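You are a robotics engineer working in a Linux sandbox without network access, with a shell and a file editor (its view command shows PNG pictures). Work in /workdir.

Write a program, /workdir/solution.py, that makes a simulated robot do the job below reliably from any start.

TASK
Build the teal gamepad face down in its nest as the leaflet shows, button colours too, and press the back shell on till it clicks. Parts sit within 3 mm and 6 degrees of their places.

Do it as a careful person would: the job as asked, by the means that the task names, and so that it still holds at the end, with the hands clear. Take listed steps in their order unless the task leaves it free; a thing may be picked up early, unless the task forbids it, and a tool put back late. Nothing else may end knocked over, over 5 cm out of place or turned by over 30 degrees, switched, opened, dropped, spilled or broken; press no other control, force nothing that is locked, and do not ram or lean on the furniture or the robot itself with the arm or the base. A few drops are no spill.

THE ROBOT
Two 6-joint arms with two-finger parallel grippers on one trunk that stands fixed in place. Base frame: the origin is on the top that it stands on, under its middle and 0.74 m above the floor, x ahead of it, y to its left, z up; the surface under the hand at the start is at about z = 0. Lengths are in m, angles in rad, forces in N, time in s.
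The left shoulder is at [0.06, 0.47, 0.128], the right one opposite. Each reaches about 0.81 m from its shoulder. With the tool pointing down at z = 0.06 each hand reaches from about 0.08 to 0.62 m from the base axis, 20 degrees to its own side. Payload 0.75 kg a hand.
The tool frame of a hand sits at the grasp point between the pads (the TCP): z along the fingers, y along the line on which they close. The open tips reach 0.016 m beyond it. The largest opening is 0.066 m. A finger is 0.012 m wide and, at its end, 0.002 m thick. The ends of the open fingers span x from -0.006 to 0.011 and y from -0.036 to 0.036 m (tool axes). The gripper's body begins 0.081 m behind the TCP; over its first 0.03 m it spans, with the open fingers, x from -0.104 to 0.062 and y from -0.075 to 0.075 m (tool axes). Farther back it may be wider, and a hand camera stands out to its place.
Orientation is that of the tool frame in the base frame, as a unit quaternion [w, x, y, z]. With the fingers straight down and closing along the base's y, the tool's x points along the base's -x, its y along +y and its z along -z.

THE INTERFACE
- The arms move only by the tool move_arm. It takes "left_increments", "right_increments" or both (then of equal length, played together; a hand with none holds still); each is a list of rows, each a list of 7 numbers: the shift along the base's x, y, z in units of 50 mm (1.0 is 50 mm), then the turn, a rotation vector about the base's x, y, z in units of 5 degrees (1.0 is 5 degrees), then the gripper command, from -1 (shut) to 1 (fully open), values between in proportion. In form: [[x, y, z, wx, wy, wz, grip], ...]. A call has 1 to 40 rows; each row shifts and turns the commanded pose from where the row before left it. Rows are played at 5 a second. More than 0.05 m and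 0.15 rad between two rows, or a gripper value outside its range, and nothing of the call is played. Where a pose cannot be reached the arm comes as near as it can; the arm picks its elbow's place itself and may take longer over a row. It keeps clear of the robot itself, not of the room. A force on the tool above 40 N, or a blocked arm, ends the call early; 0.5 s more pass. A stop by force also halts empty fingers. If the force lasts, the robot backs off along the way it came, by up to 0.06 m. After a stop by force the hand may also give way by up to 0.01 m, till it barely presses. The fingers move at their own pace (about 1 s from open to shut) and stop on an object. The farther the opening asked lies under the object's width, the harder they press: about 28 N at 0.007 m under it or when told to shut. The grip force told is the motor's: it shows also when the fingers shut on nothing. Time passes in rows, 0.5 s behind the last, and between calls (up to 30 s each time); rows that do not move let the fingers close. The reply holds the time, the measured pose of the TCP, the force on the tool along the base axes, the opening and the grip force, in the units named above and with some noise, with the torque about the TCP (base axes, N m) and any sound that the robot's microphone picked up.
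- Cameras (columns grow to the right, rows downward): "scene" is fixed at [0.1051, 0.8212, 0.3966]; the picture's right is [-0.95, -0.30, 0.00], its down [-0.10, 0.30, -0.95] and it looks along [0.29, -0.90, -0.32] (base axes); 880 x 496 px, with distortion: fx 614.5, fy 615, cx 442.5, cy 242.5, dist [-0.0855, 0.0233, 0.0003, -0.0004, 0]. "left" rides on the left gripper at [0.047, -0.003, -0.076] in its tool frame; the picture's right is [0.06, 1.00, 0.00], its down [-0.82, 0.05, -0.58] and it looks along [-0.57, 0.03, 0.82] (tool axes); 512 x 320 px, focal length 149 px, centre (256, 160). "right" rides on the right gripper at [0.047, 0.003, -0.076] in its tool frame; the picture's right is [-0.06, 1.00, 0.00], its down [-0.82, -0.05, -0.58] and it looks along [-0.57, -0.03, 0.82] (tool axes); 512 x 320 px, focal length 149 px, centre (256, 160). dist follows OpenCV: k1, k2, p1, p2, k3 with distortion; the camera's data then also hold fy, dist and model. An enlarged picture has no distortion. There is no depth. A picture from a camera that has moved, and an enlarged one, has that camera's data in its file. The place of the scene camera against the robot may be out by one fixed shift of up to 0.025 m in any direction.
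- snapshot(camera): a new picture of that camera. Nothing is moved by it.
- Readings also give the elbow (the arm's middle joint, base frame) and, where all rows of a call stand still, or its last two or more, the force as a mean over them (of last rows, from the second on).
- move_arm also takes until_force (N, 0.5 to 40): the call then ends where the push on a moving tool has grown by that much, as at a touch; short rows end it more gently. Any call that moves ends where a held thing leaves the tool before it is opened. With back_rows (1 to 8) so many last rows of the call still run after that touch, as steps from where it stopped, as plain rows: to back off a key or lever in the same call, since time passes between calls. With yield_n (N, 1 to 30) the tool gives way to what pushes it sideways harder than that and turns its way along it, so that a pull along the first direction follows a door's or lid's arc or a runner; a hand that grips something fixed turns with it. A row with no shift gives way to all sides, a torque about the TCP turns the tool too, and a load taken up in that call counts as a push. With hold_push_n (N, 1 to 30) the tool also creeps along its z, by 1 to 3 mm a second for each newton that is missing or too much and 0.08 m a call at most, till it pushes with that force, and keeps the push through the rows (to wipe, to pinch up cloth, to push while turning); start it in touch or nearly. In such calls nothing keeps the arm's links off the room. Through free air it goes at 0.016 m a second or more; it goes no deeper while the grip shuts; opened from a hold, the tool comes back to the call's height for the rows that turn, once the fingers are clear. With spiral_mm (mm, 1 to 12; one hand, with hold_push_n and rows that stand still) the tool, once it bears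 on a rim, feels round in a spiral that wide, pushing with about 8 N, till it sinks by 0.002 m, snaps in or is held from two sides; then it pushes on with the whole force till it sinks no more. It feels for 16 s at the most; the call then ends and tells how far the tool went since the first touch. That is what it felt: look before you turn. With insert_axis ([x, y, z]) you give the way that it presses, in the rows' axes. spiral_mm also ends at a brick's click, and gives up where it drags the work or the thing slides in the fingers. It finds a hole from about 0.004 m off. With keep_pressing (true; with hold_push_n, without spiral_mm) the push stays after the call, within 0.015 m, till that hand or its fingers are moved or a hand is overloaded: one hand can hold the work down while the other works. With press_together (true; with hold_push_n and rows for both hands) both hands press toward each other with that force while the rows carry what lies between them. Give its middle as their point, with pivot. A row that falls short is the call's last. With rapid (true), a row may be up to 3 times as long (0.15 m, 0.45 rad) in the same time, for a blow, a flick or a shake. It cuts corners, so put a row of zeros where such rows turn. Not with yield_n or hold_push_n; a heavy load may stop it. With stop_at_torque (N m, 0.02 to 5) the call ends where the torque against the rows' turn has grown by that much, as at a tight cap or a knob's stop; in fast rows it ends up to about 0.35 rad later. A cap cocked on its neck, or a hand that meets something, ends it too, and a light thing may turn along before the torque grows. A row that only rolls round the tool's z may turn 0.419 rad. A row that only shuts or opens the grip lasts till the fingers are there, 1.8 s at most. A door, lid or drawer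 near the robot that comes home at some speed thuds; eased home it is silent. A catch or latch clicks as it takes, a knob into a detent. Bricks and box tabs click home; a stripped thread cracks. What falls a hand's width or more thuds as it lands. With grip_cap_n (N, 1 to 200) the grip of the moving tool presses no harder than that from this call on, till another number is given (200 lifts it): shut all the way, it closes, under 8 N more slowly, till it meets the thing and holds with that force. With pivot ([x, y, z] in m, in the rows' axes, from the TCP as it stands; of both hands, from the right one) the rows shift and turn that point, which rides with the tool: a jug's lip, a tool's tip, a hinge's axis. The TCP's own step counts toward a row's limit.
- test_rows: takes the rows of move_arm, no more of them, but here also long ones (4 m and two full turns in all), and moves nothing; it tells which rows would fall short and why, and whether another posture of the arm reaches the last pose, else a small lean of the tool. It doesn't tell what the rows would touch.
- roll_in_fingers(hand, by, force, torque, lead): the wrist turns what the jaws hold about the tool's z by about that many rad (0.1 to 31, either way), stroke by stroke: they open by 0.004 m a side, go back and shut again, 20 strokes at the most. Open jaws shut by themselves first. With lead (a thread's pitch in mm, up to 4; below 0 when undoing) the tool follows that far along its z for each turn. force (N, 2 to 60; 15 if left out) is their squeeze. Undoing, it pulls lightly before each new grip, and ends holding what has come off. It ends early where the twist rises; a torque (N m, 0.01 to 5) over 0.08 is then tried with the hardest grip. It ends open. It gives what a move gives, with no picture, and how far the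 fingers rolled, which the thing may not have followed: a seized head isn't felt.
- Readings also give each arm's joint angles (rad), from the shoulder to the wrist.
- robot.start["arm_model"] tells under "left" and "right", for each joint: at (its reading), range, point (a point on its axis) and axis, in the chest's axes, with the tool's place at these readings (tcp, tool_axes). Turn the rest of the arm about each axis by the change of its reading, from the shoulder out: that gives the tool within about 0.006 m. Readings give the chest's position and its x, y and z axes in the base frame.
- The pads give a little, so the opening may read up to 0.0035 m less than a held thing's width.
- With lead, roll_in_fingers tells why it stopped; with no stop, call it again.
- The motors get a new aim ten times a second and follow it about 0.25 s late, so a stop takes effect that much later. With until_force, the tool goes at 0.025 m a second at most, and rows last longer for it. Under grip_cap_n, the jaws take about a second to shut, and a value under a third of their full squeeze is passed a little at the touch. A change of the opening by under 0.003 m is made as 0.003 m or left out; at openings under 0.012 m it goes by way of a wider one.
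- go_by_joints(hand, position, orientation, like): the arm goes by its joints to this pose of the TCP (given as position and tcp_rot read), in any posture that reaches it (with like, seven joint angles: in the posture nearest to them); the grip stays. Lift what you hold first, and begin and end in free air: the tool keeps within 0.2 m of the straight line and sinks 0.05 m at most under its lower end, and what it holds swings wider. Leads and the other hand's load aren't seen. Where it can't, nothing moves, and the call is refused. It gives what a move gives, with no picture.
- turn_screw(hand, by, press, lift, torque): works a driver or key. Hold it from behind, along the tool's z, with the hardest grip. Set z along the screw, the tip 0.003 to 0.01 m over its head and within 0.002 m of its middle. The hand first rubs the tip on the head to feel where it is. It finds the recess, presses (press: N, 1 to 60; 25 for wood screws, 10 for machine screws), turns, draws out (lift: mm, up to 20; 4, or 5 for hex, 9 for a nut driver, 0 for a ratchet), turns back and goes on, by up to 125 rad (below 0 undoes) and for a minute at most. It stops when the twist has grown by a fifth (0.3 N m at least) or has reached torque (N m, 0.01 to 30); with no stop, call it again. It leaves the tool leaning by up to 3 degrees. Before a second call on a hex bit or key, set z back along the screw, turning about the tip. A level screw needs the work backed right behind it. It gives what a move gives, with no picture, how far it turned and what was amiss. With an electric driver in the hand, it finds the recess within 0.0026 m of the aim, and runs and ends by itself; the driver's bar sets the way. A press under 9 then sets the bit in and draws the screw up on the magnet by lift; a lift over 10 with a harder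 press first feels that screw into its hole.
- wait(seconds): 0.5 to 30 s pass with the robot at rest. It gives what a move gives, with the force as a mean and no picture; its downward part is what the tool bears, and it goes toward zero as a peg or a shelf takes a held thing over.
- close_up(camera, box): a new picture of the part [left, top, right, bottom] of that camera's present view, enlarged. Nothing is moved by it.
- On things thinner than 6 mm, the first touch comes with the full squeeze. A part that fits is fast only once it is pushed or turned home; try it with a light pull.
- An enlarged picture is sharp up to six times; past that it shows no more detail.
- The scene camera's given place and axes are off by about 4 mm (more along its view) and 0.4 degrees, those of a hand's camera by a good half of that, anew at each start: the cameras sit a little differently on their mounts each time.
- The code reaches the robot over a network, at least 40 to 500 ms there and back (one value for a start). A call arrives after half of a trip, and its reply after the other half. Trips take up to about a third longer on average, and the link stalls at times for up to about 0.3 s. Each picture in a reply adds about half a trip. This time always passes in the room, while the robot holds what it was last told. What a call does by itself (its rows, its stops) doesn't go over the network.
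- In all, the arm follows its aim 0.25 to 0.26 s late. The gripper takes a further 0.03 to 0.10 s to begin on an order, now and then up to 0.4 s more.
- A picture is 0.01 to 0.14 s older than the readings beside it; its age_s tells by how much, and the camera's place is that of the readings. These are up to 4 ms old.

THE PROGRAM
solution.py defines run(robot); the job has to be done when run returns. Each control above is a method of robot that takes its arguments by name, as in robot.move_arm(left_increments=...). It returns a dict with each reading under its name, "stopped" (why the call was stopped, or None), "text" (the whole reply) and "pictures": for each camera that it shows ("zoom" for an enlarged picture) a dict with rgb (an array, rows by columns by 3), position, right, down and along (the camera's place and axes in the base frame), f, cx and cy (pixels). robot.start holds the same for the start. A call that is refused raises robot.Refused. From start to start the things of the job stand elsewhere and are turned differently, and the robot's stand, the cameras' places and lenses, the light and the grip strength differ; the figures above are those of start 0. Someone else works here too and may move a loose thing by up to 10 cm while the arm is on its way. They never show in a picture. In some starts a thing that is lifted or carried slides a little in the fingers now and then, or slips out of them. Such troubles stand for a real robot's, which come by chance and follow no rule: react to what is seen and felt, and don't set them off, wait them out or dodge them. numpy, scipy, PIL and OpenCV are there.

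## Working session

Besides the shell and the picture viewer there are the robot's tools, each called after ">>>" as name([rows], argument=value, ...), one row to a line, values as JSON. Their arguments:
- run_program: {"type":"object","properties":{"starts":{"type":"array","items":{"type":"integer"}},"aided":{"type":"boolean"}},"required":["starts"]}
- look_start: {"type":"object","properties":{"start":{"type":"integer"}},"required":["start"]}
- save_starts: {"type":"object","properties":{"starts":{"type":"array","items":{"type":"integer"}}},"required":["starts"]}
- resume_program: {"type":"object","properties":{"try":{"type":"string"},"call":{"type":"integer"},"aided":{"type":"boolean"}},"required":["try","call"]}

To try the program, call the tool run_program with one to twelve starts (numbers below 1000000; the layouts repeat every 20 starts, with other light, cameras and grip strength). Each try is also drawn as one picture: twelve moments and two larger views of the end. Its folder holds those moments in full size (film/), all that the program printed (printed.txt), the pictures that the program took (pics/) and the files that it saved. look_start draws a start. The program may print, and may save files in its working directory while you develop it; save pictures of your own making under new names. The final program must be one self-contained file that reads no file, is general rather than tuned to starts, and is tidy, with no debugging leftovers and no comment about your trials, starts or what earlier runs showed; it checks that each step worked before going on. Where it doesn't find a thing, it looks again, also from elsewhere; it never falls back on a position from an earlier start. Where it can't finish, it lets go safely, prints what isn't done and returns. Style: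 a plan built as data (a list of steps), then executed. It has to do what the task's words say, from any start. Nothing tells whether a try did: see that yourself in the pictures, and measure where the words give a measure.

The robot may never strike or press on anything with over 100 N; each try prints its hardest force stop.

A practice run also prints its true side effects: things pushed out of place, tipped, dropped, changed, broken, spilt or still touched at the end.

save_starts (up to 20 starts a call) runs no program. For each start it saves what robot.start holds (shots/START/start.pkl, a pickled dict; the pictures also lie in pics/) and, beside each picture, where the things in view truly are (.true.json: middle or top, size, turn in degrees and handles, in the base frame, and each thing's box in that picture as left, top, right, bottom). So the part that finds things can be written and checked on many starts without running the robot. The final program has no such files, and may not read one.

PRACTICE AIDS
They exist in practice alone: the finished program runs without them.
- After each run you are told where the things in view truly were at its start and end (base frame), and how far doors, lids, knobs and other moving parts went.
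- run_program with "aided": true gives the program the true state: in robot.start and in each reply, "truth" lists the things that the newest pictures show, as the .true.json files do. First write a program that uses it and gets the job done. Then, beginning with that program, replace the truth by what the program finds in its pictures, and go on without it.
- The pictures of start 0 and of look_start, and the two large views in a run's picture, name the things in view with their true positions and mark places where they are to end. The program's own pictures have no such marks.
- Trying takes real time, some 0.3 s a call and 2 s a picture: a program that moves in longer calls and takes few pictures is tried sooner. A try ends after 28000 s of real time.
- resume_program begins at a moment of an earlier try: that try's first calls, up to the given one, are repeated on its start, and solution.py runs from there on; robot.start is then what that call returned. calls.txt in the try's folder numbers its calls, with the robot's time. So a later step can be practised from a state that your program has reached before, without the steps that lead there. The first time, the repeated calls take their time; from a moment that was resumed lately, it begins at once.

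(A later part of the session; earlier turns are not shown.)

```bash
cd /workdir; cat src/p6_bench.py src/p7_job.py
```

```text
# -------------------------------------------------------------------------------- bench

SURE, DOUBTFUL = 0.7, 0.5       # scores of a fit


class Bench:
    """What is known of the things on the bench, and how to find them in a view."""

    def __init__(self):
        self.shell_model, self.leaflet_model = front_shell_model(), leaflet_model()
        self.shell_fittings, self.board_fittings, self.stand = shell_fittings(), board_fittings(), leaflet_stand()
        self.pole = [prism(circle(60, corners=12), 0, 600)]
        self.shell = None           # the pose of the front shell and its work board
        self.leaflet = None
        self.parts = gamepad_parts()

    def things(self, without=None):
        """(solids, pose) of everything whose place is known."""
        things = [(self.pole, np.eye(4)), (self.shell_model.solids + self.shell_fittings + self.board_fittings, self.shell)]
        if self.leaflet is not None:
            things.append((self.stand, self.leaflet))
        return things + [self.body_of(part) for part in self.parts.values() if part is not without and part.pose is not None]

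    def body_of(self, part):
        return part.model.solids, self.shell @ part.seat if part.seated else part.pose

    def nest(self):
        """The fixed things that stand high enough to hide a part."""
        tall = [solid for solid in self.board_fittings if solid.points[:, 2].max() > FLOOR]
        return [(self.shell_model.solids + self.shell_fittings + tall, self.shell)]

    def terrain(self, without=None, layer=0):
        """The heights of the things; a layer stands for what may lie about unseen."""
        if self.shell is None:
            return Terrain([(self.pole + [prism(rectangle(400, 600, (400, 0)), 0, 90)], np.eye(4))])
        things = self.things(without)
        if self.leaflet is None:
            things.append(([Solid(np.vstack([grid((135, 400), (-350, 350)), grid((235, 400), (-350, 350), 270)]))], self.shell))
        return Terrain(things, layer)

    def ground(self, point):
        """The height of the flat top under a point."""
        tops = [solid for solid in self.board_fittings + self.shell_model.solids if solid.points[:, 2].max() <= FLOOR]
        spans = [solid.span(apply(inv(self.shell), point * (X + Y)), Z) for solid in tops]
        return max([0] + [leave for enter, leave in spans if enter < leave])

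    def slopes(self, point, radius):
        """How a thing of this size may be tipped there: not at all, or outward over the work board's edge."""
        yield np.eye(4)
        local = apply(inv(self.shell), point)[:2]
        beyond = abs(local) - BOARD_HALF
        if abs(beyond.max()) < radius + 3:
            outward = self.shell[:3, beyond.argmax()] * np.sign(local[beyond.argmax()])
            yield turned(np.cross(Z, outward), min(26, 390 / radius))

    def spot_shell(self, view):
        """The best fit of the front shell anywhere in a view."""
        def guesses_at(pixel):
            return [(0, resting(self.shell_model, lying(0, range(0, 360, 6)), view.point_at(pixel, FLOOR) - 3 * Z))]

        return best_of(detect(self.shell_model, view, guesses_at, (20, 20, 20), 5))

    def closed(self):
        """Whether the back shell lies on the front shell and hides it."""
        lid = self.parts["back shell"].pose
        return lid is not None and norm(gap(lid, self.shell)[:2]) < 60

    def on_shell(self, part):
        """Whether a loose part reaches over the front shell's floor."""
        floor = Terrain([(self.shell_model.solids, self.shell)])
        return bool((floor.height(apply(part.pose, part.model.footing)) > 0).any())

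    def exposed(self, part):
        """Whether a part in its seat has no other one over its middle."""
        others = Terrain([self.body_of(other) for other in self.parts.values() if other.seated and other is not part])
        middle = apply(self.shell @ part.seat, part.model.middle)
        return others.height(middle) < middle[2]

    def shell_view(self, view, load=()):
        """The view with all that may hide the front shell's edges."""
        seated = [self.body_of(part) for part in self.parts.values() if part.seated]
        return view.among([(self.shell_fittings, self.shell), *seated, *load])

    def part_view(self, view, part):
        """The view with all that may hide this part."""
        others = [other for other in self.parts.values() if other.pose is not None and other is not part]
        return view.among(self.nest() + [self.body_of(other) for other in others if other.seated or other.model.radius > 50])

    def lookalikes(self, part, view):
        """A mask of the pixels where the shell, or a part in it, shows this part's colour."""
        things = [(self.shell_model.colour, self.shell_model.solids + self.shell_fittings, self.shell)]
        things += [(other.model.colour, *self.body_of(other)) for other in self.parts.values() if other.seated]
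        mask, spare = view.ignored, min(25, 2.5 * view.scale_at(apply(self.shell, RIM * Z)))
        for colour, solids, pose in things:
            if colour == part.model.colour:
                mask = mask | widened(view.silhouette(solids, pose), spare)
            elif mask.any():
                mask = mask & widened(view.silhouette(solids, pose, whole=True) == 0, spare)
        return mask

    def spot_leaflet(self, view):
        """The best fit of the leaflet in a view, standing behind the work board and facing it."""
        upright = self.shell @ LEAFLET_LEAN
        spot = apply(upright, self.leaflet_model.spot)

        def guesses_at(pixel):
            place = view.point_at(pixel, spot[2])
            return [(0, [pose_of(place - spot) @ upright])] if apply(inv(self.shell), place)[0] > 150 else []

        return best_of(detect(self.leaflet_model, view, guesses_at, (15, 15, 3), (0.7, 1, 4)))

    def read_colours(self, view):
        """Which colour the leaflet shows at each button hole; None if that can't be made out."""
        shifts = grid(np.arange(-12, 13), np.arange(-12, 13))
        seen = {}
        for colour in BUTTON_COLOURS:
            likeness = view.likeness(self.parts[f"{colour} button"].model)
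            likeness = cv2.GaussianBlur(likeness, (0, 0), 1.5 * view.scale_at(apply(self.leaflet, DIAMOND)))
            for hole, spot in DIAMOND_SPOTS.items():
                pixels = view.project(apply(self.leaflet, DIAMOND + shifts + (*spot, 0)))
                seen[hole, colour] = view.sample(pixels[None], image=likeness)[0]
        ranked = sorted((np.min([seen[pair] for pair in zip(DIAMOND_SPOTS, order)], axis=0).max(), order)
                        for order in permutations(BUTTON_COLOURS))
        (second, _), (best, order) = ranked[-2:]
        return dict(zip(DIAMOND_SPOTS, order)) if best > 0.2 and best > second + 0.5 else None

    def spot(self, part, view):
        """Fits of a part's model in a view, the best first."""
        model = part.model
        stand = [(self.stand, self.leaflet)] if self.leaflet is not None else []
        twins = [self.body_of(other)[1] for other in self.parts.values() if other.seated and other.model is model]

        def grounds(pixel, height):
            """The heights on which the part might stand, if its coloured middle is that much above them."""
            for top in {self.ground(view.point_at(pixel, height + top)) for top in (BOARD_TOP, PEDESTAL_TOP, FLOOR)}:
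                if abs(self.ground(view.point_at(pixel, height + top)) - top) < 7:
                    yield top
            seat = apply(self.shell @ part.seat, model.points[:, 2].min() * Z)
            for top in seat[2] + np.array([0, 0.5, 1]) * part.entry:
                if norm((view.point_at(pixel, height + top) - seat)[:2]) < 8 + model.radius / 2:
                    yield top

        def guesses_at(pixel):
            place = view.point_at(pixel, BOARD_TOP + model.spot[2] - model.points[:, 2].min())
            if place[0] < 50 or abs(apply(inv(self.shell), place)[1]) > 420 or view.blocked(place[None], stand)[0]:
                return
            for (handicap, turns), slope in product(part.rests, self.slopes(place, model.radius)):
                poses = resting(model, slope @ turns, np.zeros(3))
                spots = poses[:, :3, :3] @ model.spot + poses[:, :3, 3]
                height = spots[:, 2].mean()
                for top in [0] if tilt_of(slope) else grounds(pixel, height):
                    yield handicap, pose_of((view.point_at(pixel, height + top) - spots) * (X + Y) + top * Z) @ poses

        def landings_at(pixel):
            """The part in every turn that isn't edge-on, moved along the line of sight till it lands."""
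            poses, heights = every_turn(part.ways, model.print_lines is not None) @ pose_of(-model.spot), RIM
            poses = poses[abs(poses[:, :3, 2] @ unit(view.point_at(pixel, 0) - view.camera[:3, 3])) > 0.45]
            points = model.surface @ poses[:, :3, :3].swapaxes(1, 2) + poses[:, None, :3, 3]
            for _ in range(3):
                placed = points + view.point_at(pixel, heights)[..., None, :]
                heights = heights + np.percentile(terrain.height(placed) - placed[..., 2], 96, axis=1)[:, None]
            return pose_of(view.point_at(pixel, heights)) @ poses

        view = self.part_view(view, part)
        view.ignored = self.lookalikes(part, view)
        terrain = self.terrain(without=part) if part.fallen else None
        fits = detect(model, view, guesses_at, shift=(8, 8, max(3, model.radius / 8)), turn=(8, 8, 12),
                      lean=min(20, 330 / model.radius), landings_at=landings_at if part.fallen else None)
        return [fit for fit in fits
                if all(norm((apply(fit.pose, model.middle) - apply(twin, model.middle))[:2]) > 7 for twin in twins)]

    def kinds(self):
        """One loose part of each model."""
        return {part.model: part for part in self.parts.values() if not part.seated}.values()

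    def identify(self, part, view):
        """The part's fit about where it is thought to be; it scores nothing if a rival fits there better."""
        def best_near(candidate, place, reach):
            fits = [fit for fit in self.spot(candidate, view) if norm(apply(fit.pose, candidate.model.middle) - place) < reach]
            return (fits or [Fit(part.pose)])[0]

        model = part.model
        fit = best_near(part, apply(part.pose, model.middle), 15 + model.radius)
        rivals = [other for other in self.kinds() if other.model is not model and other.model.radius + model.radius < 36]
        if any(best_near(rival, apply(fit.pose, model.middle), 12).score > fit.score + 0.02 for rival in rivals):
            return Fit(part.pose)
        pose = settled(model, fit, self.part_view(view, part)).pose
        pose = spun_like(pose, part.pose) if part.lifted else view.right_way_round(model, pose, part.fallen)
        return replace(fit, pose=pose)

    def misturned(self, part, pose, view):
        """Whether a part that seems to have this pose in its seat is really upside down, or turned away."""
        if part.model.print_lines is not None:
            found = view.right_way_round(part.model, pose, part.fallen)
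        else:
            fit = self.identify(part, view)
            found = fit.pose if fit.score > SURE else pose
        return tilt_of(found) > 90 or part.ways == 1 and np.degrees(abs(gap(found, pose)[5])) > 10

    def note(self, part, fit):
        """Take a fit as the place of the part or its twin, unless something was seen better."""
        middle = apply(fit.pose, part.model.middle)

        def covers(other):
            return norm(apply(other.pose, other.model.middle) - middle) < 0.6 * min(other.model.radius, 30)

        loose = [other for other in self.parts.values() if not other.seated]
        there = [other for other in loose if other.pose is not None and covers(other)]
        twins = [other for other in loose if other.model is part.model]
        owner = min(twins, key=lambda twin: (twin not in there, twin.score))
        if all(fit.score > other.score for other in there + [owner]):
            for other in there:
                other.lose(middle)
            owner.pose, owner.score = fit.pose, fit.score

    def scan(self, view):
        """Note every loose part that the view shows."""
        for part in self.kinds():
            for fit in self.spot(part, view):
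                if fit.score > DOUBTFUL:
                    self.note(part, fit)

    def sort_twins(self):
        """Of two like parts, let the one that lies farther left be the one for the left seat."""
        for part, twin in permutations(self.parts.values(), 2):
            if twin.model is part.model and part.pose is not None and twin.pose is not None:
                if (twin.pose[1, 3] - part.pose[1, 3]) * (part.seat[1, 3] - twin.seat[1, 3]) > 0:
                    (part.pose, part.score), (twin.pose, twin.score) = (twin.pose, twin.score), (part.pose, part.score)


# ---------------------------------------------------------------------------------- job

# Sights are (distance, slant from the vertical, bearing); a search pass adds where to look, around the nest.
CALIBRATION_SIGHTS = [(210, 30, -50), (190, 35, 20), (190, 25, -120), (170, 40, -70), (230, 30, -20), (230, 30, -90)]
SEARCH_PASSES = [((-150, -10, 125), range(-280, 281, 140), (245, 20, None)),
                 ((-200, -75, 50, 160), range(-350, 351, 140), (230, 15, 120)),
                 ((-150, -10, 125), range(-420, 421, 140), (215, 35, -90))]
INSERTION_SHIFTS = [(0, 0), (0, 0), (1.2, 0), (-1.2, 0), (0, 1.2), (0, -1.2)]
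TRIES = 8


class Builder:
    """Does the steps of the plan with both arms."""

    def __init__(self, robot):
        self.robot = robot
        self.arms = [Arm(robot, side) for side in ("left", "right")]
        self.bench = Bench()
        self.parked = set()
        self.setbacks = 0           # in the present step; they make the cameras try other views
        self.unproven = []          # (arm, hand pose) of the present step's grasps that have not brought a part anywhere
        self.chance = np.random.default_rng(0)

    def route(self, arm, goal, exact=False):
        """Move a hand to a pose by a free way; an exact one ends with a leg of its own."""
        stops = choose_route(arm, goal, self.bench.terrain(layer=45))
        legs = [arm.line(start, end, 30) for start, end in zip(stops, stops[1:])]
        if exact and len(legs) > 1:
            arm.follow(np.concatenate(legs[:-1]))
            arm.slide_to(goal, 12)
        elif legs:
            arm.follow(np.concatenate(legs))

    def park(self, arm):
        if arm not in self.parked:
            self.route(arm, hand_pose((260, 370 * arm.sign, 190), -20 * arm.sign, 0))
            self.parked.add(arm)

    def travel(self, arm, goal, exact=False):
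        """Move a hand to a pose, with the other one out of its way."""
        for other in self.arms:
            if other is not arm:
< truncated lines 275-436 >
...otherwise than thought."""
        bench, model = self.bench, part.model
        for replanned in range(3):
            if replanned:
                self.unproven.pop()
            terrain = bench.terrain(without=part)
            holds = [replace(hold, cost=hold.cost + self.distrust(arm, part.pose @ hold.grasp))
                     for arm in self.arms for hold in holds_on(part, arm, terrain)]
            load = plan_transfer(part, holds, self.arms, bench)
            hand, arm = part.pose @ load.hold.grasp, load.hold.arm
            self.unproven.append((arm, hand))
            arm.grip = load.hold.opening
            height, up = apply(part.pose, model.points)[:, 2].max() + 20 - hand[2, 3], arm.upward(hand)
            self.travel(arm, raised(hand, height, up / up[2]), exact=True)
            view = bench.part_view(arm.look(model.corners(part.pose, 10)), part)
            sway = 0.5 if abs(part.pose[2, 2]) > 0.9995 else 3
            fit = track(model, view, belief(part.pose, (4, 4, 3 if part.fallen else 1.5), (sway, sway, 3)), 7)
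            if fit.quality < 0.5:
                raise Trouble(f"the {part.name} is no longer where it was")
            change, part.pose = gap(fit.pose @ load.hold.grasp, hand), fit.pose
            hand = part.pose @ load.hold.grasp
            if norm(change[:3]) < 6 and norm(change[3:]) < 0.1 and norm(gap(arm.within_reach(hand), hand)) < 1:
                return load
        raise Trouble(f"the {part.name} can't be made out well enough to take it")

    def pick(self, part):
        """Take the part up; gives the transfer that is then under way."""
        load = self.approach(part)
        hold, arm = load.hold, load.hold.arm
        hand = part.pose @ hold.grasp
        height = arm.descend(hand)
        for _ in range(2):
            if height < -1.6:       # a sticking joint has jumped
                arm.rise(10)
                height = arm.descend(hand)
        if height > 2.5 or norm(gap(arm.pose, raised(hand, height, arm.upward(hand)))[:3]) > 3.5:
            arm.rise(25)
            raise Trouble(f"the fingers do not get around the {part.name}")
        arm.set_grip(0)
        if not arm.holds(hold.width):
            arm.set_grip(hold.opening)
            arm.rise(30)
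            raise Trouble(f"the fingers missed the {part.name}")
        planned = inv(hold.grasp)
        load.held = moved(planned, gap(inv(arm.pose) @ part.pose, planned) * [1, 0, 1, 0, 1, 0])
        arm.load = load
        part.lose(hand[:3, 3])
        self.draw_out(arm, 15 + part.entry)
        if part.lifted:
            self.measure_turn(arm)
        return arm.load

    def nearby_seat(self, arm):
        return arm.load.part.nearby_seat(self.bench.shell, arm.pose @ arm.load.held)

    def captured(self, arm):
        return arm.load.part.captive and self.nearby_seat(arm) is not None

    def draw_out(self, arm, height):
        """Lift the load. Part way in its seat it is first lined up, lest it hook the shell; a captive one stays in."""
        part, seat = arm.load.part, self.nearby_seat(arm)
        if seat is not None:
            lined_up = raised(seat, part.entry + 1) @ inv(arm.load.held)
            if part.captive or norm(gap(lined_up, arm.pose)[:2]) > 1:
                arm.slide_to(lined_up, 3)
            if part.captive:
                arm.slide_to(raised(lined_up, 4), 3)
                return
        arm.rise(height)

    def measure_load(self, arm):
        """Find how the part sits in the fingers now; gives the view, or None if it can't be made out."""
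        load, model = arm.load, arm.load.part.model
        if not arm.holds(load.hold.width):
            raise Trouble(f"the {load.part.name} has left the fingers")
        view = arm.look(model.corners(arm.pose @ load.held, 9))
        hand = arm.pose
        expected = hand @ load.held
        fit = track(model, view, belief(expected, (1.5, 0.6, 1), (1, 1.5, 3), hand[:3, :3]), 3)
        if fit.quality < 0.8:
            swung = hand @ turned(Y, np.arange(-30, 31, 10)) @ load.held
            slid = track(model, view, belief(expected, (5, 0.6, 5), (2, 15, 4), hand[:3, :3]), 7, swung)
            fit = slid if slid.quality > fit.quality + 0.12 and slid.found > 1.25 * fit.found else fit
        if fit.quality < 0.45:
            return None
        load.held = inv(hand) @ (fit.pose if load.part.ways == 1 else spun_like(fit.pose, expected))
        return view

    def measure_turn(self, arm):
        """Find how a part is turned that shows this only when lifted, and plan its carry anew."""
        load, part = arm.load, arm.load.part
        view = self.measure_load(arm)
        if view is None:
            raise Trouble(f"the {part.name} can't be made out in the fingers")
        pose = arm.pose @ load.held
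        fits = [refine(part.lifted, start, view, FINE[2:], belief(start, 0.5, (1, 1, 4)))
                for start in pose @ turned(Z, np.arange(-45, 45, 5))]
        turn = inv(pose) @ spun_like(pose, max(fits, key=lambda fit: fit.quality).pose)
        load.held = load.held @ turn
        hold = replace(load.hold, grasp=inv(turn) @ load.hold.grasp)
        arm.load = replace(plan_transfer(part, [hold], self.arms, self.bench), held=load.held)

    def measure_shell(self, arm, hover):
        """The front shell's pose as this arm finds it, from as near to a pose as the load allows."""
        bench, load = self.bench, arm.load
        if self.captured(arm):
            shell = self.see_shell(arm, [(load.part.model.solids, arm.pose @ load.held)])
            return bench.shell if shell is None else shell
        shifts = grid((0, -40, 40, -80, 80), (0, -40, 40, -80, 80), 12)
        shifts[0] = 0
        hands = pose_of(shifts) @ hover
        usable = arm.reaches(hands) & (free_room(arm, hands, bench.terrain()) >= 8) | ~shifts.any(1)

        def merit(hand):
            view = bench.shell_view(arm.preview(hand), [(load.part.model.solids, hand @ load.held)])
            return min(150, len(visible_edges(bench.shell_model, bench.shell, view)[0])) - 0.6 * norm(gap(hand, hover))

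        for hand in sorted(hands[usable], key=merit, reverse=True)[:3]:
            if norm(gap(hand, arm.pose) * [1, 1, 1, 99, 99, 99]) > 10:
                self.travel(arm, hand, exact=True)
            shell = self.see_shell(arm, [(load.part.model.solids, arm.pose @ load.held)])
            if shell is not None:
                return shell
        raise Trouble("the front shell is not where it was")

    def insert(self, load):
        """Set the held part into its seat and let go; where it catches, try again a little to each side."""
        part, arm = load.part, load.hold.arm
        seat, hover = inv(self.bench.shell) @ raised(load.target, -part.release), part.entry + 18
        depth = part.release - 1.5
        for attempt, (ahead, aside) in enumerate(INSERTION_SHIFTS):
            shell = self.measure_shell(arm, raised(self.bench.shell @ seat @ inv(load.held), hover))
            above = raised(shell @ seat @ inv(load.held), hover)
            if norm(gap(above, arm.pose)[:3]) > 12 and not self.captured(arm):
                self.travel(arm, above, exact=True)
            seen = self.measure_load(arm)
            slip = gap(inv(load.held), load.hold.grasp)
            if seen is None or np.degrees(norm(slip[3:5])) > 15:
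                raise Trouble(f"the {part.name} has shifted in the fingers")
            goal = shell @ seat @ inv(load.held)
            across = unit(goal[:3, 1] * (X + Y))
            goal = pose_of(ahead * np.cross(across, Z) + aside * across) @ goal
            height = depth + arm.descend(raised(goal, depth), part.entry + 0.8 - depth)
            if height < part.release + 0.6 + 0.25 * attempt:
                self.let_go(arm)
                return
            if part.captive:
                self.measure_load(arm)
            self.draw_out(arm, hover - height)
        raise Trouble(f"the {part.name} does not go into its place")

    def let_go(self, arm):
        load, arm.load = arm.load, None
        load.part.pose = arm.pose @ load.held
        arm.set_grip(min(load.hold.width + 5, WIDEST))
        arm.rise(max(10, apply(load.part.pose, load.part.model.points)[:, 2].max() + 18 - arm.pose[2, 3]))

    def set_down(self, load):
        arm = load.hold.arm
        self.travel(arm, raised(load.target @ inv(load.held), 25), exact=True)
        self.measure_load(arm)
        if arm.descend(raised(load.target @ inv(load.held), -1), 4) > 12 and self.setbacks < 3:
            arm.rise(20)
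            raise Trouble(f"something is in the way under the {load.part.name}")
        self.let_go(arm)

    def sits_right(self, part, arms):
        """Whether the part sits in its seat: more slanting views must show that than deny it."""
        bench, model, votes = self.bench, part.model, 0
        middle, part.seated = pose_of(model.middle), False
        sights = [(150 + model.radius, 35, bearing and bearing * arms[0].sign) for bearing in (None, 60, -60, -130)]
        for arm in self.visits(apply(bench.shell @ part.seat, model.middle), sights, arms):
            shell = self.see_shell(arm, [(model.solids, bench.shell @ part.seat)])
            seat = (bench.shell if shell is None else shell) @ part.seat
            view = bench.part_view(arm.look(model.corners(seat, 8)), part)
            fit = track(model, view, belief(seat, 1.5, 4), 5)
            error = gap(fit.pose @ middle, seat @ middle)
            sight = unit((seat @ middle)[:3, 3] - view.camera[:3, 3])
            across, along = norm(np.cross(error[:3], sight)), abs(error[:3] @ sight)
            askew = np.degrees(max(norm(error[3:5]), abs(error[5]) * (part.ways == 1)))
            if fit.quality > 0.5:
                in_place = across < (3 if shell is None else 1.7) and along < 4 and askew < 4.5
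                votes += 1 if in_place and not bench.misturned(part, fit.pose, view) else -1
            if votes > 0:
                return True
        return False

    def inspect(self, before):
        """See that the earlier parts still sit right, where a fall may have upset them; set them in anew if not."""
        earlier = list(takewhile(lambda part: part is not before, self.bench.parts.values()))
        for part in earlier:
            if part.doubted and self.bench.exposed(part):
                part.seated = self.sits_right(part, self.arms)
            part.doubted = False
        for part in earlier:
            if not part.seated:
                print(f"The {part.name} has been upset and is set in anew.")
                self.install(part.name)

    def clear_hands(self):
        """Set down what is still held, and give up the place of what has slipped out."""
        for arm in self.arms:
            load = arm.load
            if load:
                arm.set_grip(0)
                if not arm.holds(load.hold.width):
                    load.part.lose(arm.pose[:3, 3])
                    load.part.fallen, arm.load = True, None
                    for part in self.bench.parts.values():
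                        part.doubted = part.seated
                elif self.captured(arm):
                    arm.descend(self.nearby_seat(arm) @ inv(load.held), load.part.entry)
                    self.let_go(arm)
                else:
                    load.target = plan_set_down(load, self.arms, self.bench)
                    self.set_down(load)

    def recover(self):
        self.clear_hands()
        if self.bench.leaflet is not None and not self.bench.closed():
            self.find_shell()

    # ---- the steps of the assembly

    def install(self, name):
        part = self.bench.parts[name]
        for arm in self.arms:
            arm.clicked = False
        while part.stopovers < 8:
            self.locate(part)
            if not self.bench.on_shell(part):
                self.inspect(before=part)
            load = self.pick(part)
            if load.final:
                self.insert(load)
                part.seated = self.sits_right(part, [load.hold.arm])
                if not part.seated:
                    raise Trouble(f"the {name} does not sit right")
                self.unproven.pop()
                return
            self.set_down(load)
            self.unproven.pop()
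            part.stopovers += 1
        raise Trouble(f"the {name} can't be brought within reach of its place")

    def press_home(self, name):
        """Press the part down with shut fingers until it clicks; if it won't, have it set on anew."""
        part = self.bench.parts[name]
        if not part.seated:
            self.install(name)
        for spot in LABEL + grid([0], (0, 15, -15)):
            place = apply(self.bench.shell @ part.seat, spot)
            hands = hand_pose(place, *(a.ravel() for a in np.meshgrid(np.arange(-180, 180, 15), (0, -5, -10, -15))))
            arm = min(self.arms, key=lambda arm: strain(arm, hands).min())
            hand = hands[strain(arm, hands).argmin()]
            arm.grip = 0
            self.travel(arm, raised(hand, 25), exact=True)
            arm.set_grip(0)
            height = arm.descend(raised(hand, -4), 8) - 4
            if height < part.entry - 3 and not arm.clicked:
                arm.press()
            arm.rise(30)
            if any(arm.clicked for arm in self.arms):
                print(f"The {name} has clicked home.")
                return
        part.seated = False
        raise Trouble(f"the {name} does not click home")

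    def stand_clear(self):
        self.clear_hands()
        for arm in sorted(self.arms, key=lambda arm: arm.pose[2, 3]):
            self.park(arm)

    def attempt(self, action, *arguments):
        """Do a step, recovering and starting over after trouble; tells whether it got done."""
        self.unproven = []
        for setbacks in range(TRIES):
            self.setbacks = setbacks
            try:
                if setbacks:
                    self.recover()
                getattr(self, action)(*arguments)
                return True
            except Exception as trouble:
                print(f"Trouble: {trouble}.")
        return False


PLAN = [
    ("calibrate",),
    ("find_leaflet",),
    ("read_leaflet",),
    ("survey",),
    ("install", "red button"),
    ("install", "yellow button"),
    ("install", "blue button"),
    ("install", "green button"),
    ("install", "cross"),
    ("install", "left pad"),
    ("install", "right pad"),
    ("install", "left motor"),
    ("install", "right motor"),
    ("install", "main board"),
    ("install", "battery"),
    ("install", "back shell"),
    ("press_home", "back shell"),
]


def run(robot):
    builder = Builder(robot)
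    for done, step in enumerate(PLAN):
        if not builder.attempt(*step):
            print("Not done:", "; ".join(" ".join(step).replace("_", " ") for step in PLAN[done:]))
            break
    if not builder.attempt("stand_clear"):
        print("Not done: the hands are not clear of the work.")
```

```bash
cd /workdir/dev; cat seg.sh; ls ../runs | tail -12; ./seg.sh 040_start1076 'battery' 'zzz' | cut -c1-220 | head -120
```

```text
#!/bin/bash
# seg.sh RUN 'from' 'to' : compact log
awk -v a="===== $2" -v b="===== $3" 'index($0,a){f=1} index($0,b){f=0} f' /workdir/runs/$1/dev.txt | sed 's/  */ /g' | awk '!/ down /{print substr($0,1,150); next} {n=split($0,a," "); printf "%s down %s left %s ...", a[1],a[4],a[6]; for(i=n-3;i<=n;i++) printf " %s",a[i]; print ""}'
034_start313
034_start314
040_start1006
040_start1033
040_start1049
040_start1061
040_start1076
040_start1078
040_start1083
040_start1092
040_start1096
040_start303
[474 843s] ===== battery
[476 857s] located [ 353.1 -310.8 3.9] tilt 0.1 yaw 1.2 s0.88
[476 857s] plan right final c0.7 w50 o62.0 pick az 1 lean -0 put az 1 lean -0 q3 1.45
[479 864s] approach q0.91 n185 [-0.7 0.8 2.8 0. -0.1 -0.6] 
[483 down pick left -0.1 ... 17.2/1.2/3 7.6/2.1/5 2.4/1.4/4 -0.1/0.3/5
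[485 871s] grip 49.0
[489 878s] see_shell q0.98 n139 [-0. 0.9 -0. 0. -0.1 0. ] 
[490 878s] measure_load q0.89 n175 [ 0.5 -0.1 0.4 0.2 -0. -0.1] 
[499 down insert left 1.6 ... 5.5/1.6/5 4.4/1.6/10 2.5/1.1/10 1.6/1.3/10
[503 894s] see_shell q0.95 n199 [ 0.1 -0.8 -0.3 -0.2 -0.1 -0. ] 
[504 894s] sits_right q0.74 n185 [ 2.5 0.3 1.9 -0.9 -3.5 -0.5] across 2.9 along -0.5
[506 897s] see_shell q0.90 n164 [-0.3 0.6 0.2 -0.4 -0.1 0.1] 
[507 897s] sits_right q0.72 n167 [ 3.7 -1.1 -0.7 -2.2 -4. -1.1] across 3.0 along 2.0
[509 904s] see_shell q0.86 n164 [ 0.2 -0.4 0.1 0.1 -0.1 -0.1] 
[510 904s] sits_right q0.86 n155 [ 4. 1.4 -0.9 2.6 -4.2 1.1] across 3.2 along 2.3
[512 909s] see_shell q0.96 n196 [0.7 0.7 0.7 0.2 0.2 0.3] 
[513 909s] sits_right q0.85 n210 [ 2.8 -0.1 0.9 0.6 -6.2 -0.2] across 2.0 along -1.5
[513 909s] >>> Trouble: the battery does not sit right.
[515 912s] see_shell q0.99 n212 [-0.5 -0.3 0.4 0.1 0.2 -0.1] 
[515 912s] ===== battery
[517 913s] located [348.6 -95.2 38.1] tilt 5.0 yaw 1.1 s0.91
[517 913s] plan right final c2.2 w50 o62.0 pick az -179 lean -1 put az -179 lean -5 q3 1.41
[519 919s] approach q0.83 n185 [ 0.3 -0.1 0.1 0.2 -0.7 -0.2] 
[523 down pick left -0.8 ... 11.7/0.1/4 6.7/0.7/3 2.4/0.8/3 -0.8/0.9/3
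[525 927s] grip 49.0
[530 935s] see_shell q0.95 n130 [ 0.5 -0.4 -0.8 -0.1 0.4 -0.1] 
[533 938s] measure_load q0.88 n174 [-1. -0.4 0.3 0.4 -1. 0.2] 
[542 down insert left 1.2 ... 5.5/0.9/4 2.4/1.2/5 1.9/1.2/10 1.2/0.9/11
[546 953s] see_shell q0.97 n194 [-0. 0.8 0.8 0.1 0.4 0.1] 
[547 953s] sits_right q0.86 n168 [ 0.5 -0.5 -0.4 0. 1.4 -0.5] across 0.8 along -0.1
[547 953s] ===== back shell
[550 963s] located [440.8 99.1 7.3] tilt 0.1 yaw 0.8 s0.93
[550 963s] plan left final c3.5 w58.3 o66.0 pick az -89 lean -20 put az -89 lean -20 q3 0.72
[553 968s] approach q0.97 n151 [ 0.1 1. 0.3 0.2 0.1 -0.1] 
[558 down pick left -0.4 ... 6.1/0.2/4 3.5/0.4/4 1.1/0.9/1 -0.4/1.8/2
[560 977s] grip 57.1
[564 986s] see_shell q1.00 n40 [-1.1 -0.4 -0. -0. -0. 0.1] 
[566 988s] see_shell q0.97 n80 [-0.8 -1.4 0.1 -0. 0.1 -0.1] 
[569 993s] measure_load q0.90 n135 [ 0.1 0. 0.2 -0.1 -0. -0.4] 
[577 down insert left 0.5 ... 3.7/1.7/1 3.5/0.9/1 0.8/0.8/10 0.5/0.9/7
[581 1008s] sits_right q0.93 n214 [ 0.5 -0.2 0.7 0.1 0.3 -0. ] across 0.7 along -0.6
[581 1008s] ===== press
[584 1020s] grip 0.0
[591 down press_home left 3.0 ... 9.4/0.7/3 6.3/0.7/0 3.5/0.3/6 3.0/0.7/13
[595 1032s] HEARD snap
[597 1035s] press True 52.7/8 51.4/13 50.9/21 50.0/20 49.5/26
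[598 1038s] >>> The back shell has clicked home.
[599 1041s] >>> sim 1041 real 1883 cpu 248
```

```bash
cd /workdir/dev; ./seg.sh 040_start1006 'battery' 'back shell' | cut -c1-220 | head -60; echo; ./seg.sh 040_start1096 'right motor' 'back shell' | cut -c1-200 | head -120
```

```text
[411 862s] ===== battery
[413 879s] located [ 298.6 -213.9 3.3] tilt 0.0 yaw -179.3 s0.97
[413 879s] plan right final c1.1 w50 o62.0 pick az 1 lean 0 put az -179 lean -0 q3 1.16
[416 889s] approach q0.95 n185 [-0.3 -1.9 3.3 0.1 -0.2 -0.1] 
[421 down pick left 0.4 ... 8.2/0.8/4 4.4/0.1/4 1.0/0.9/1 0.4/0.3/2
[423 899s] grip 48.8
[427 911s] see_shell q0.92 n139 [-0.1 1. -0. -0.2 -0.1 -0.2] 
[430 916s] measure_load q0.82 n176 [-1.6 -0.1 0.3 0. -1.8 0.1] 
[441 down insert left 0.6 ... 4.7/0.3/3 3.2/0.6/4 0.9/0.5/9 0.6/0.7/9
[445 939s] see_shell q0.99 n149 [ 0.2 -0.6 -0.5 -0.1 0.2 0.1] 
[446 939s] sits_right q0.82 n185 [ 0.6 -0.1 1.6 -0.2 -0.3 -0. ] across 0.4 along -1.7
[448 949s] see_shell q0.89 n167 [-0.9 1.1 -0.4 0.1 -0.3 0.1] 
[449 949s] sits_right q0.92 n141 [-1. 1.1 -0.1 -0.1 -0.6 -0.1] across 1.4 along -0.5
[451 955s] see_shell q0.94 n163 [-0. -0.9 -0.1 0.1 0.1 0. ] 
[452 955s] sits_right q0.93 n168 [-1.2 0. 0.5 -0.1 0.3 -0.1] across 1.1 along -0.7
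[454 961s] see_shell q0.98 n193 [ 0.6 -0.3 -0.2 -0.2 0.2 -0. ] 
[455 961s] sits_right q0.80 n210 [-0.8 0.5 -0.5 0.1 0.8 -0. ] across 0.6 along 0.8
[455 961s] >>> Trouble: the battery does not sit right.
[457 964s] see_shell q1.00 n204 [ 0. 0.1 -0.2 -0.2 0.1 -0.1] 
[457 964s] ===== battery
[459 967s] located [291.9 -0.3 36.1] tilt 0.1 yaw -179.4 s0.95
[459 967s] plan left final c2.2 w50 o62.0 pick az -179 lean -0 put az 1 lean -0 q3 1.11
[462 982s] approach q0.82 n185 [ 0.2 -0.4 0.7 0.1 -0. 0.1] 
[464 down pick left -1.9 ... 0.3 -0.1] 5.5/1.1/-0 -1.9/1.6/0
[469 down pick left 0.3 ... 6.2/1.2/3 1.1/0.9/2 1.3/1.7/-2 0.3/2.7/-1
[471 997s] grip 48.8
[476 1010s] see_shell q0.89 n123 [-0.3 1.2 -0.7 0.1 -0.3 0.1] 
[477 1010s] measure_load q0.81 n172 [ 1.4 0.1 -0.1 -0.1 0.6 1.1] 
[485 down insert left 0.2 ... 7.9/0.4/3 5.1/0.6/3 0.9/0.8/4 0.2/0.9/10
[489 1028s] see_shell q0.98 n210 [ 0. -0.4 -0.4 0. -0.2 0. ] 
[490 1028s] sits_right q0.93 n140 [-1.4 0.2 0.4 0.1 -1.1 0. ] across 1.1 along -1.1

[382 661s] ===== right motor
[386 683s] located [ 240.6 -201. 6.2] tilt 0.0 yaw -144.4 s0.82
[386 683s] plan right final c1.1 w22 o34.0 pick az -69 lean -0 put az 76 lean -0 q3 1.82
[389 696s] approach q0.80 n209 [ 0.1 -0.4 0.7 -0.1 -0. 0.2] 
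[394 down pick left -0.8 ... 6.1/1.9/5 2.9/0.5/4 0.7/1.2/4 -0.8/0.0/1
[396 704s] grip 20.4
[400 715s] see_shell q0.98 n168 [-0.1 0.4 0. -0. 0. -0.1] 
[401 715s] measure_load q0.82 n201 [ 0.7 -0. 0.2 0. 0.1 -0.4] 
[410 down insert left 0.6 ... 6.6/0.5/4 3.2/0.5/3 1.4/0.4/7 0.6/0.5/13
[414 730s] see_shell q1.00 n237 [-0.5 -0. 0.1 0. -0. 0.1] 
[415 730s] sits_right q0.83 n196 [ 0.3 0.1 0.4 -0.1 0.4 0.5] across 0.5 along -0.2
[415 730s] ===== main board
[417 746s] located [ 438.9 -280.1 31.5] tilt 0.1 yaw 0.7 s0.83
[417 746s] plan right final c0.7 w54.8 o66.0 pick az 1 lean 0 put az 1 lean -0 q3 1.46
[420 753s] approach q0.99 n232 [ 0. -0.1 -0. 0.1 0.2 -0. ] 
[424 down pick left 0.4 ... 12.7/1.6/4 4.6/0.9/4 2.9/0.3/3 0.4/0.6/4
[426 760s] grip 53.5
[428 765s] STOPPED stopped in row 10 (right hand): the held thing left the tool; the commanded pose is now the measured one
[428 765s] >>> Trouble: the right arm was stopped in row 10 (right hand): the held thing left the tool.
[429 766s] grip 0.0
[431 768s] see_shell q0.76 n264 [ 0.5 -0.3 0. 0. -0. -0. ] 
[431 768s] ===== main board
[453 907s] located [376.2 -99.8 44.8] tilt 36.6 yaw 0.6 s0.84
[453 907s] plan right RELAY [ 440. -280. 32.] c3.8 w54.8 o66.0 pick az -179 lean -27 put az -179 lean 10 q3 1.89
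[455 930s] approach q0.96 n254 [0.1 0.3 0.1 0.1 0. 0. ] 
[462 down pick left -0.1 ... 3.1/0.3/2 1.3/0.3/-1 0.8/0.7/-0 -0.1/1.4/1
[464 941s] grip 53.5
[468 948s] measure_load q0.74 n202 [ 0.9 -0. -0.1 0. 0.2 0.2] 
[468 948s] measure_load q0.74 n202 [ 0.9 -0. -0.1 0. 0.3 0.2] 
[475 down set_down left 0.2 ... 6.4/1.3/4 4.5/0.5/2 1.4/1.1/3 0.2/1.1/4
[483 978s] located [ 439.9 -281.8 31.9] tilt 0.0 yaw 0.6 s0.81
[485 988s] see_shell q0.98 n183 [0.1 0.2 0.2 0. 0.2 0.1] 
[486 988s] sits_right q0.85 n116 [ 0.7 -0.4 -0.3 0.2 0. -0.2] across 0.8 along -0.0
[488 991s] see_shell q0.94 n118 [ 0.1 0.1 -0.1 0. 0.1 0.1] 
[489 991s] sits_right q0.94 n199 [ 0. -0.1 0.6 -0. 0.1 1.1] across 0.2 along -0.6
[491 1004s] see_shell q0.98 n246 [-0.2 0.2 0.2 -0.1 0.2 -0.2] 
[492 1004s] sits_right q0.93 n215 [ 0.5 0.4 0.1 -0.1 0.3 0.6] across 0.7 along -0.2
[492 1004s] plan right final c1.4 w34.8 o46.8 pick az 91 lean -0 put az 91 lean -0 q3 1.45
[495 1020s] approach q0.99 n255 [ 0.4 0.4 -0.4 -0.1 0.2 0. ] 
[499 down pick left 0.0 ... 12.0/0.5/3 4.0/1.2/3 1.5/0.7/3 0.0/0.7/4
[501 1028s] grip 33.6
[505 1034s] see_shell q1.00 n155 [ 0. 0. -0. 0. -0. -0.] 
[506 1037s] STOPPED stopped in row 6 (right hand): the held thing left the tool; the commanded pose is now the measured one
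[506 1037s] >>> Trouble: the right arm was stopped in row 6 (right hand): the held thing left the tool.
[507 1038s] grip 0.0
[509 1041s] see_shell q0.94 n268 [-0.4 -0.4 0.3 0. -0.1 -0.1] 
[509 1041s] ===== main board
[525 1133s] located [202.3 -85.7 7.7] tilt 180.0 yaw 176.8 s0.88
[527 1146s] see_shell q1.00 n233 [0.4 0.2 0.1 0.1 0.3 0. ] 
[528 1146s] sits_right q0.85 n115 [ 0.3 -0.3 -0.6 0.4 -0.2 0. ] across 0.7 along 0.2
[530 1149s] see_shell q0.96 n123 [ 0.1 -0.1 -0.1 -0. 0.1 0.2] 
[531 1149s] sits_right q0.96 n199 [ 0. -0.1 0.7 0.1 0.1 1. ] across 0.2 along -0.6
[533 1163s] see_shell q0.97 n237 [-0.3 0.2 -0.1 -0.1 0.2 -0.1] 
[534 1163s] sits_right q0.87 n220 [ 0.3 0.4 0.3 -0.2 0.4 0.6] across 0.4 along -0.5
[534 1163s] plan right RELAY [180. 60. 6.] c30.6 w57 o66.0 pick az 177 lean 10 put az -3 lean 10 q3 0.98
[537 1179s] approach q0.79 n141 [-0.9 0. -3.7 -0.1 -0.1 -0.1] 
[541 down pick left 0.6 ... 12.0/0.8/4 5.4/1.0/3 2.6/0.7/3 0.6/0.7/4
[543 1186s] grip 55.9
[547 1198s] measure_load q0.76 n132 [ 0.8 0. 0.2 -0.4 0.4 -0.2] 
[547 1198s] measure_load q0.88 n137 [ 1.5 -0.1 -1.6 -0.4 3.2 -0.2] 
[552 down set_down left -0.8 ... 9.7/1.4/2 9.3/1.1/0 2.6/1.5/-1 -0.8/2.4/2
[560 1232s] located [178.8 57.3 4.7] tilt 179.9 yaw -3.2 s0.79
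[560 1232s] plan left RELAY [278. 53. 30.] c21.0 w57 o66.0 pick az -3 lean 40 put az -135 lean -55 q3 1.65
[564 1248s] approach q0.96 n100 [ 1.8 0.7 1.1 0. -0. 0.1] 
[568 down pick left -0.7 ... 11.6/1.3/3 5.7/0.6/1 2.7/0.5/2 -0.7/0.6/3
[570 1255s] grip 56.4
[574 1267s] measure_load q0.55 n100 [ 0.2 -0. 1. -0.8 -0. -0.7] 
[574 1267s] measure_load q0.63 n100 [-0.5 0.1 1.6 -0.7 3.1 -0.7] 
[581 down set_down left 0.0 ... 4.7/1.2/3 5.6/0.4/2 2.5/0.5/2 0.0/0.7/5
[589 1295s] located [280.1 56.4 28.9] tilt 87.0 yaw 14.5 s0.70
[589 1295s] plan right RELAY [ 440. -280. 32.] c10.8 w54.8 o66.0 pick az -135 lean 37 put az 1 lean -50 q3 2.31
[592 1313s] approach q0.68 n167 [-0.8 -1.5 0.3 -6.1 3.1 -0.2] 
[592 1313s] plan right final c10.4 w54.8 o66.0 pick az 44 lean -46 put az 1 lean 35 q3 0.95
[595 1324s] approach q0.75 n236 [ 0.6 -0.3 -0.1 0.2 0.1 0.1] 
[601 down pick left -1.0 ... 4.8/0.8/2 3.7/0.7/4 1.0/0.5/3 -1.0/1.2/3
[603 1335s] grip 53.5
[607 1344s] see_shell q0.93 n108 [ 0.2 0. -0.3 0.2 -0. -0.2] 
[608 1344s] measure_load q0.98 n174 [-0.8 -0.2 0.5 0.2 0.1 0.6] 
[620 down insert left 1.0 ... 3.2/0.5/4 1.0/0.4/6 0.9/0.4/6 1.0/0.5/12
[624 1366s] see_shell q0.92 n201 [-0.5 0.1 0.2 -0.2 0.1 0.2] 
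[625 1366s] sits_right q0.98 n247 [-0.4 0.4 -0.7 0.5 0.1 -0.7] across 0.8 along 0.5
[625 1366s] ===== battery
[627 1386s] located [ 354.1 -310. 6.9] tilt 0.0 yaw 0.8 s0.86
[627 1386s] plan right final c0.7 w50 o62.0 pick az 1 lean 0 put az 1 lean -0 q3 1.45
[630 1394s] approach q0.91 n185 [-0.2 -0.9 -0.6 0. -0.1 -0.1] 
[634 down pick left -0.6 ... 10.7/0.5/3 3.5/1.1/5 3.0/1.2/-2 -0.6/3.1/3
[636 1402s] grip 48.7
[640 1408s] see_shell q0.99 n139 [ 0.3 -0.4 0.1 0. -0. -0.1] 
[641 1408s] measure_load q0.86 n185 [-0.1 -0. 0.2 -0.3 0.1 0.2] 
[651 down insert left 0.3 ... 1.3/0.5/2 1.0/0.6/9 0.8/0.6/8 0.3/0.7/10
[655 1425s] see_shell q0.98 n194 [-0. -0.2 0.1 -0.1 -0.2 -0.1] 
[656 1425s] sits_right q0.91 n118 [-0.4 0.9 -0. 0.1 -0.2 -0.2] across 0.9 along -0.3
```

```bash
cd /workdir; sed -n 38,215p src/p7_job.py
```

```text
            self.route(arm, hand_pose((260, 370 * arm.sign, 190), -20 * arm.sign, 0))
            self.parked.add(arm)

    def travel(self, arm, goal, exact=False):
        """Move a hand to a pose, with the other one out of its way."""
        for other in self.arms:
            if other is not arm:
                self.park(other)
        self.parked.discard(arm)
        self.route(arm, goal, exact)

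    def visits(self, point, sights, arms=None):
        """Bring a camera to each sight (distance, slant, bearing) of a point that is in reach; yields its arm."""
        for distance, slant, bearing in sights:
            if bearing is None and self.setbacks > 1:
                bearing = self.chance.uniform(-180, 180)
            terrain = self.bench.terrain()
            options = [(*choose_viewpoint(arm, point, distance, slant, bearing, terrain), arm) for arm in arms or self.arms]
            hand, _, arm = min(options, key=lambda option: option[1] + 0.5 * (option[2] in self.parked))
            if hand is not None:
                arm.grip = WIDEST
                self.travel(arm, hand)
                yield arm

    # ---- getting to know the robot and the bench

    def calibrate(self):
        """Measure each arm's camera mount and joint offsets on the front shell."""
        bench, sightings = self.bench, []
        for arm in self.arms:
            for x, y in ((270, 70), (220, 0), (330, 130), (180, 150)):
                self.travel(arm, hand_pose((x, y * arm.sign, 190), -25 * arm.sign, -10))
                fit = bench.spot_shell(arm.look(grid((0, 600), (-600, 600))))
                if fit.quality > 0.55 and self.measure_fingers(arm):
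                    break
            else:
                raise Trouble(f"the {arm.side} camera does not find the front shell")
            if bench.shell is None:
                bench.shell = level(fit.pose)
            pose, whites = fit.pose, []
            sights = [(distance, slant, bearing * arm.sign) for distance, slant, bearing in CALIBRATION_SIGHTS]
            for _ in chain([arm], self.visits(apply(bench.shell, (-22, 0, RIM)), sights, [arm])):
                view = arm.look(bench.shell_model.corners(pose, 14))
                fit = refine(bench.shell_model, pose, view, (6, 4, *FINE), belief(pose, 10, 3))
                if fit.quality > 0.6:
                    sightings.append((arm, arm.angles, inv(view.camera) @ fit.pose))
                    floor = view.sample(view.project(apply(fit.pose, grid(range(-2, 10, 2), range(-8, 9, 2), FLOOR)))[None])
                    whites.append(np.median(floor[0], 0))
                    pose = bench.shell = fit_arms(self.arms, sightings, bench.shell)
                if len(whites) == 5:
                    break
            if len(whites) < 3:
                raise Trouble(f"the {arm.side} arm could not be calibrated")
            arm.balance = max(1, WHITE / np.median(whites)) / np.median([white / white.mean() for white in whites], 0)

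    def measure_fingers(self, arm):
        """Find where the camera sits against the fingertips."""
        fits = []
        for opening in (54, 36):
            arm.set_grip(opening)
            view = arm.look(apply(arm.pose, grid((-16, 12), (-opening / 2 - 14, opening / 2 + 14))))
            view.camera, view.covers, view.rgb = arm.mount, [], 16 * np.sqrt(view.rgb)
            fits.append(refine(fingers_model(arm.opening), np.eye(4), view, (6, 4, 2, 1, 0.5, 0.5), belief(np.eye(4), 3, 0.2)))
        good = [gap(fit.pose, np.eye(4)) for fit in fits if fit.quality > 0.75]
        if good:
            arm.mount = inv(moved(np.eye(4), np.mean(good, 0))) @ arm.mount
        return bool(good)

    def find_leaflet(self):
        bench = self.bench
        for y in (0, -120, 120):
            for arm in self.visits(apply(bench.shell, (190, y, 45)), [(290, 45, 0), (250, 35, 20)]):
                fit = bench.spot_leaflet(arm.look(apply(bench.shell, grid((150, 240), (y - 260, y + 260), 45))))
                if fit.quality > 0.65 and fit.count > 90:
                    bench.leaflet = fit.pose
                    return
        raise Trouble("the leaflet is not to be found")

    def read_leaflet(self):
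        """Give each button the hole that the leaflet shows for its colour; two views must agree."""
        bench, readings = self.bench, []
        sights = [(250, 55, 0), (290, 60, 15), (220, 50, -15), (330, 65, 0), (190, 45, 0), (370, 65, -10)]
        for arm in self.visits(apply(bench.leaflet, DIAMOND), sights):
            colours = bench.read_colours(arm.look(apply(bench.leaflet, DIAMOND + grid((-30, 30), (-30, 30)))))
            if colours and colours in readings:
                for hole, colour in colours.items():
                    bench.parts[f"{colour} button"].seat = pose_of((*BUTTON_HOLES[hole], FLOOR - STEM_LENGTH))
                print("The leaflet shows:", colours)
                return
            readings.append(colours)
        raise Trouble("the button colours in the leaflet can't be made out")

    def search(self, wanted, near, passes):
        """Look over the bench, nearest places first, until the wanted parts have been seen well."""
        bench = self.bench
        for xs, ys, sight in passes:
            spots = list(apply(bench.shell, grid(xs, ys, 10)))
            while spots and any(part.score < SURE for part in wanted):
                near = spots.pop(int(np.argmin(np.linalg.norm((spots - near) * [1, 1.3, 0], axis=1))))
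                for arm in self.visits(near, [sight]):
                    bench.scan(arm.look(near + grid((-85, 85), (-85, 85))))

    def survey(self):
        start = [arm for arm in self.arms if arm not in self.parked][0].pose[:3, 3]
        for part in self.bench.parts.values():
            part.lose(self.bench.shell[:3, 3])
        self.search(self.bench.parts.values(), start, SEARCH_PASSES[:1])
        self.bench.sort_twins()

    def confirm(self, part):
        """Look at the part from close by; tells whether it is about where it was thought to be."""
        model = part.model
        middle, distance = apply(part.pose, model.middle), 115 + model.radius
        facing = heading_of(-part.pose[:3, 2]) if 25 < tilt_of(part.pose) < 100 else None
        slant = 55 if tilt_of(part.pose) > 60 and model.radius > 20 else 25     # a flat part is not to be seen edge-on
        best = Fit(part.pose)
        for arm in self.visits(middle, [(distance, slant, facing), (distance + 30, 5, None), (distance + 20, 35, 90)]):
            fit = self.bench.identify(part, arm.look(model.corners(part.pose, 25)))
            best = fit if fit.score > best.score else best
            if best.score > SURE + 0.15 * part.fallen:
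                break
        if best.score < DOUBTFUL + 0.05:
            part.lose(middle)
            return False
        part.pose, part.score = best.pose, best.score
        return True

    def locate(self, part):
        """See the part from close by; where it isn't there, search for it."""
        part.fallen |= self.setbacks > 2
        for search_pass in SEARCH_PASSES:
            if part.pose is not None and self.confirm(part):
                return
            self.search([part], part.last_place, [search_pass])
            part.fallen |= part.score < SURE
        if part.pose is None or not self.confirm(part):
            raise Trouble(f"the {part.name} is not to be found")

    def see_shell(self, arm, covers=()):
        """The front shell's pose as this arm finds it from where it is, or None."""
        bench = self.bench
        if bench.closed():
            return None
        view = bench.shell_view(arm.look(bench.shell_model.corners(bench.shell, 6)), covers)
        fit = track(bench.shell_model, view, belief(bench.shell, (3, 3, 1.5), (0.4, 0.4, 1.5)), 8)
        if fit.quality > 0.5 and fit.count > 40:
            bench.shell = level(fit.pose)
            return fit.pose
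        return None

    def find_shell(self):
        """Look for the front shell afresh, in case that its board has been shifted."""
        bench = self.bench
        for arm in self.visits(apply(bench.shell, (-22, 0, RIM)), [(210, 20, None), (290, 20, None)]):
            if self.see_shell(arm) is not None:
                return
            fit = bench.spot_shell(arm.look(bench.shell_model.corners(bench.shell, 110)))
            shift = gap(fit.pose, bench.shell)
            if fit.quality > 0.55 and fit.count > 150 and norm(shift[:3]) < 130 and norm(shift[3:]) < 0.6:
                bench.shell = level(fit.pose)

    # ---- handling the parts

    def distrust(self, arm, hand):
        """What a grasp costs extra for being like those that came to nothing."""
        return sum(0.6 + 2 * (np.trace(hand[:3, :3].T @ tried[:3, :3]) > 2.6) for other, tried in self.unproven if other is arm)

    def approach(self, part):
        """Plan the part's carry and bring the hand over it, planning anew if it lies otherwise than thought."""
        bench, model = self.bench, part.model
        for replanned in range(3):
            if replanned:
                self.unproven.pop()
            terrain = bench.terrain(without=part)
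            holds = [replace(hold, cost=hold.cost + self.distrust(arm, part.pose @ hold.grasp))
                     for arm in self.arms for hold in holds_on(part, arm, terrain)]
            load = plan_transfer(part, holds, self.arms, bench)
            hand, arm = part.pose @ load.hold.grasp, load.hold.arm
```

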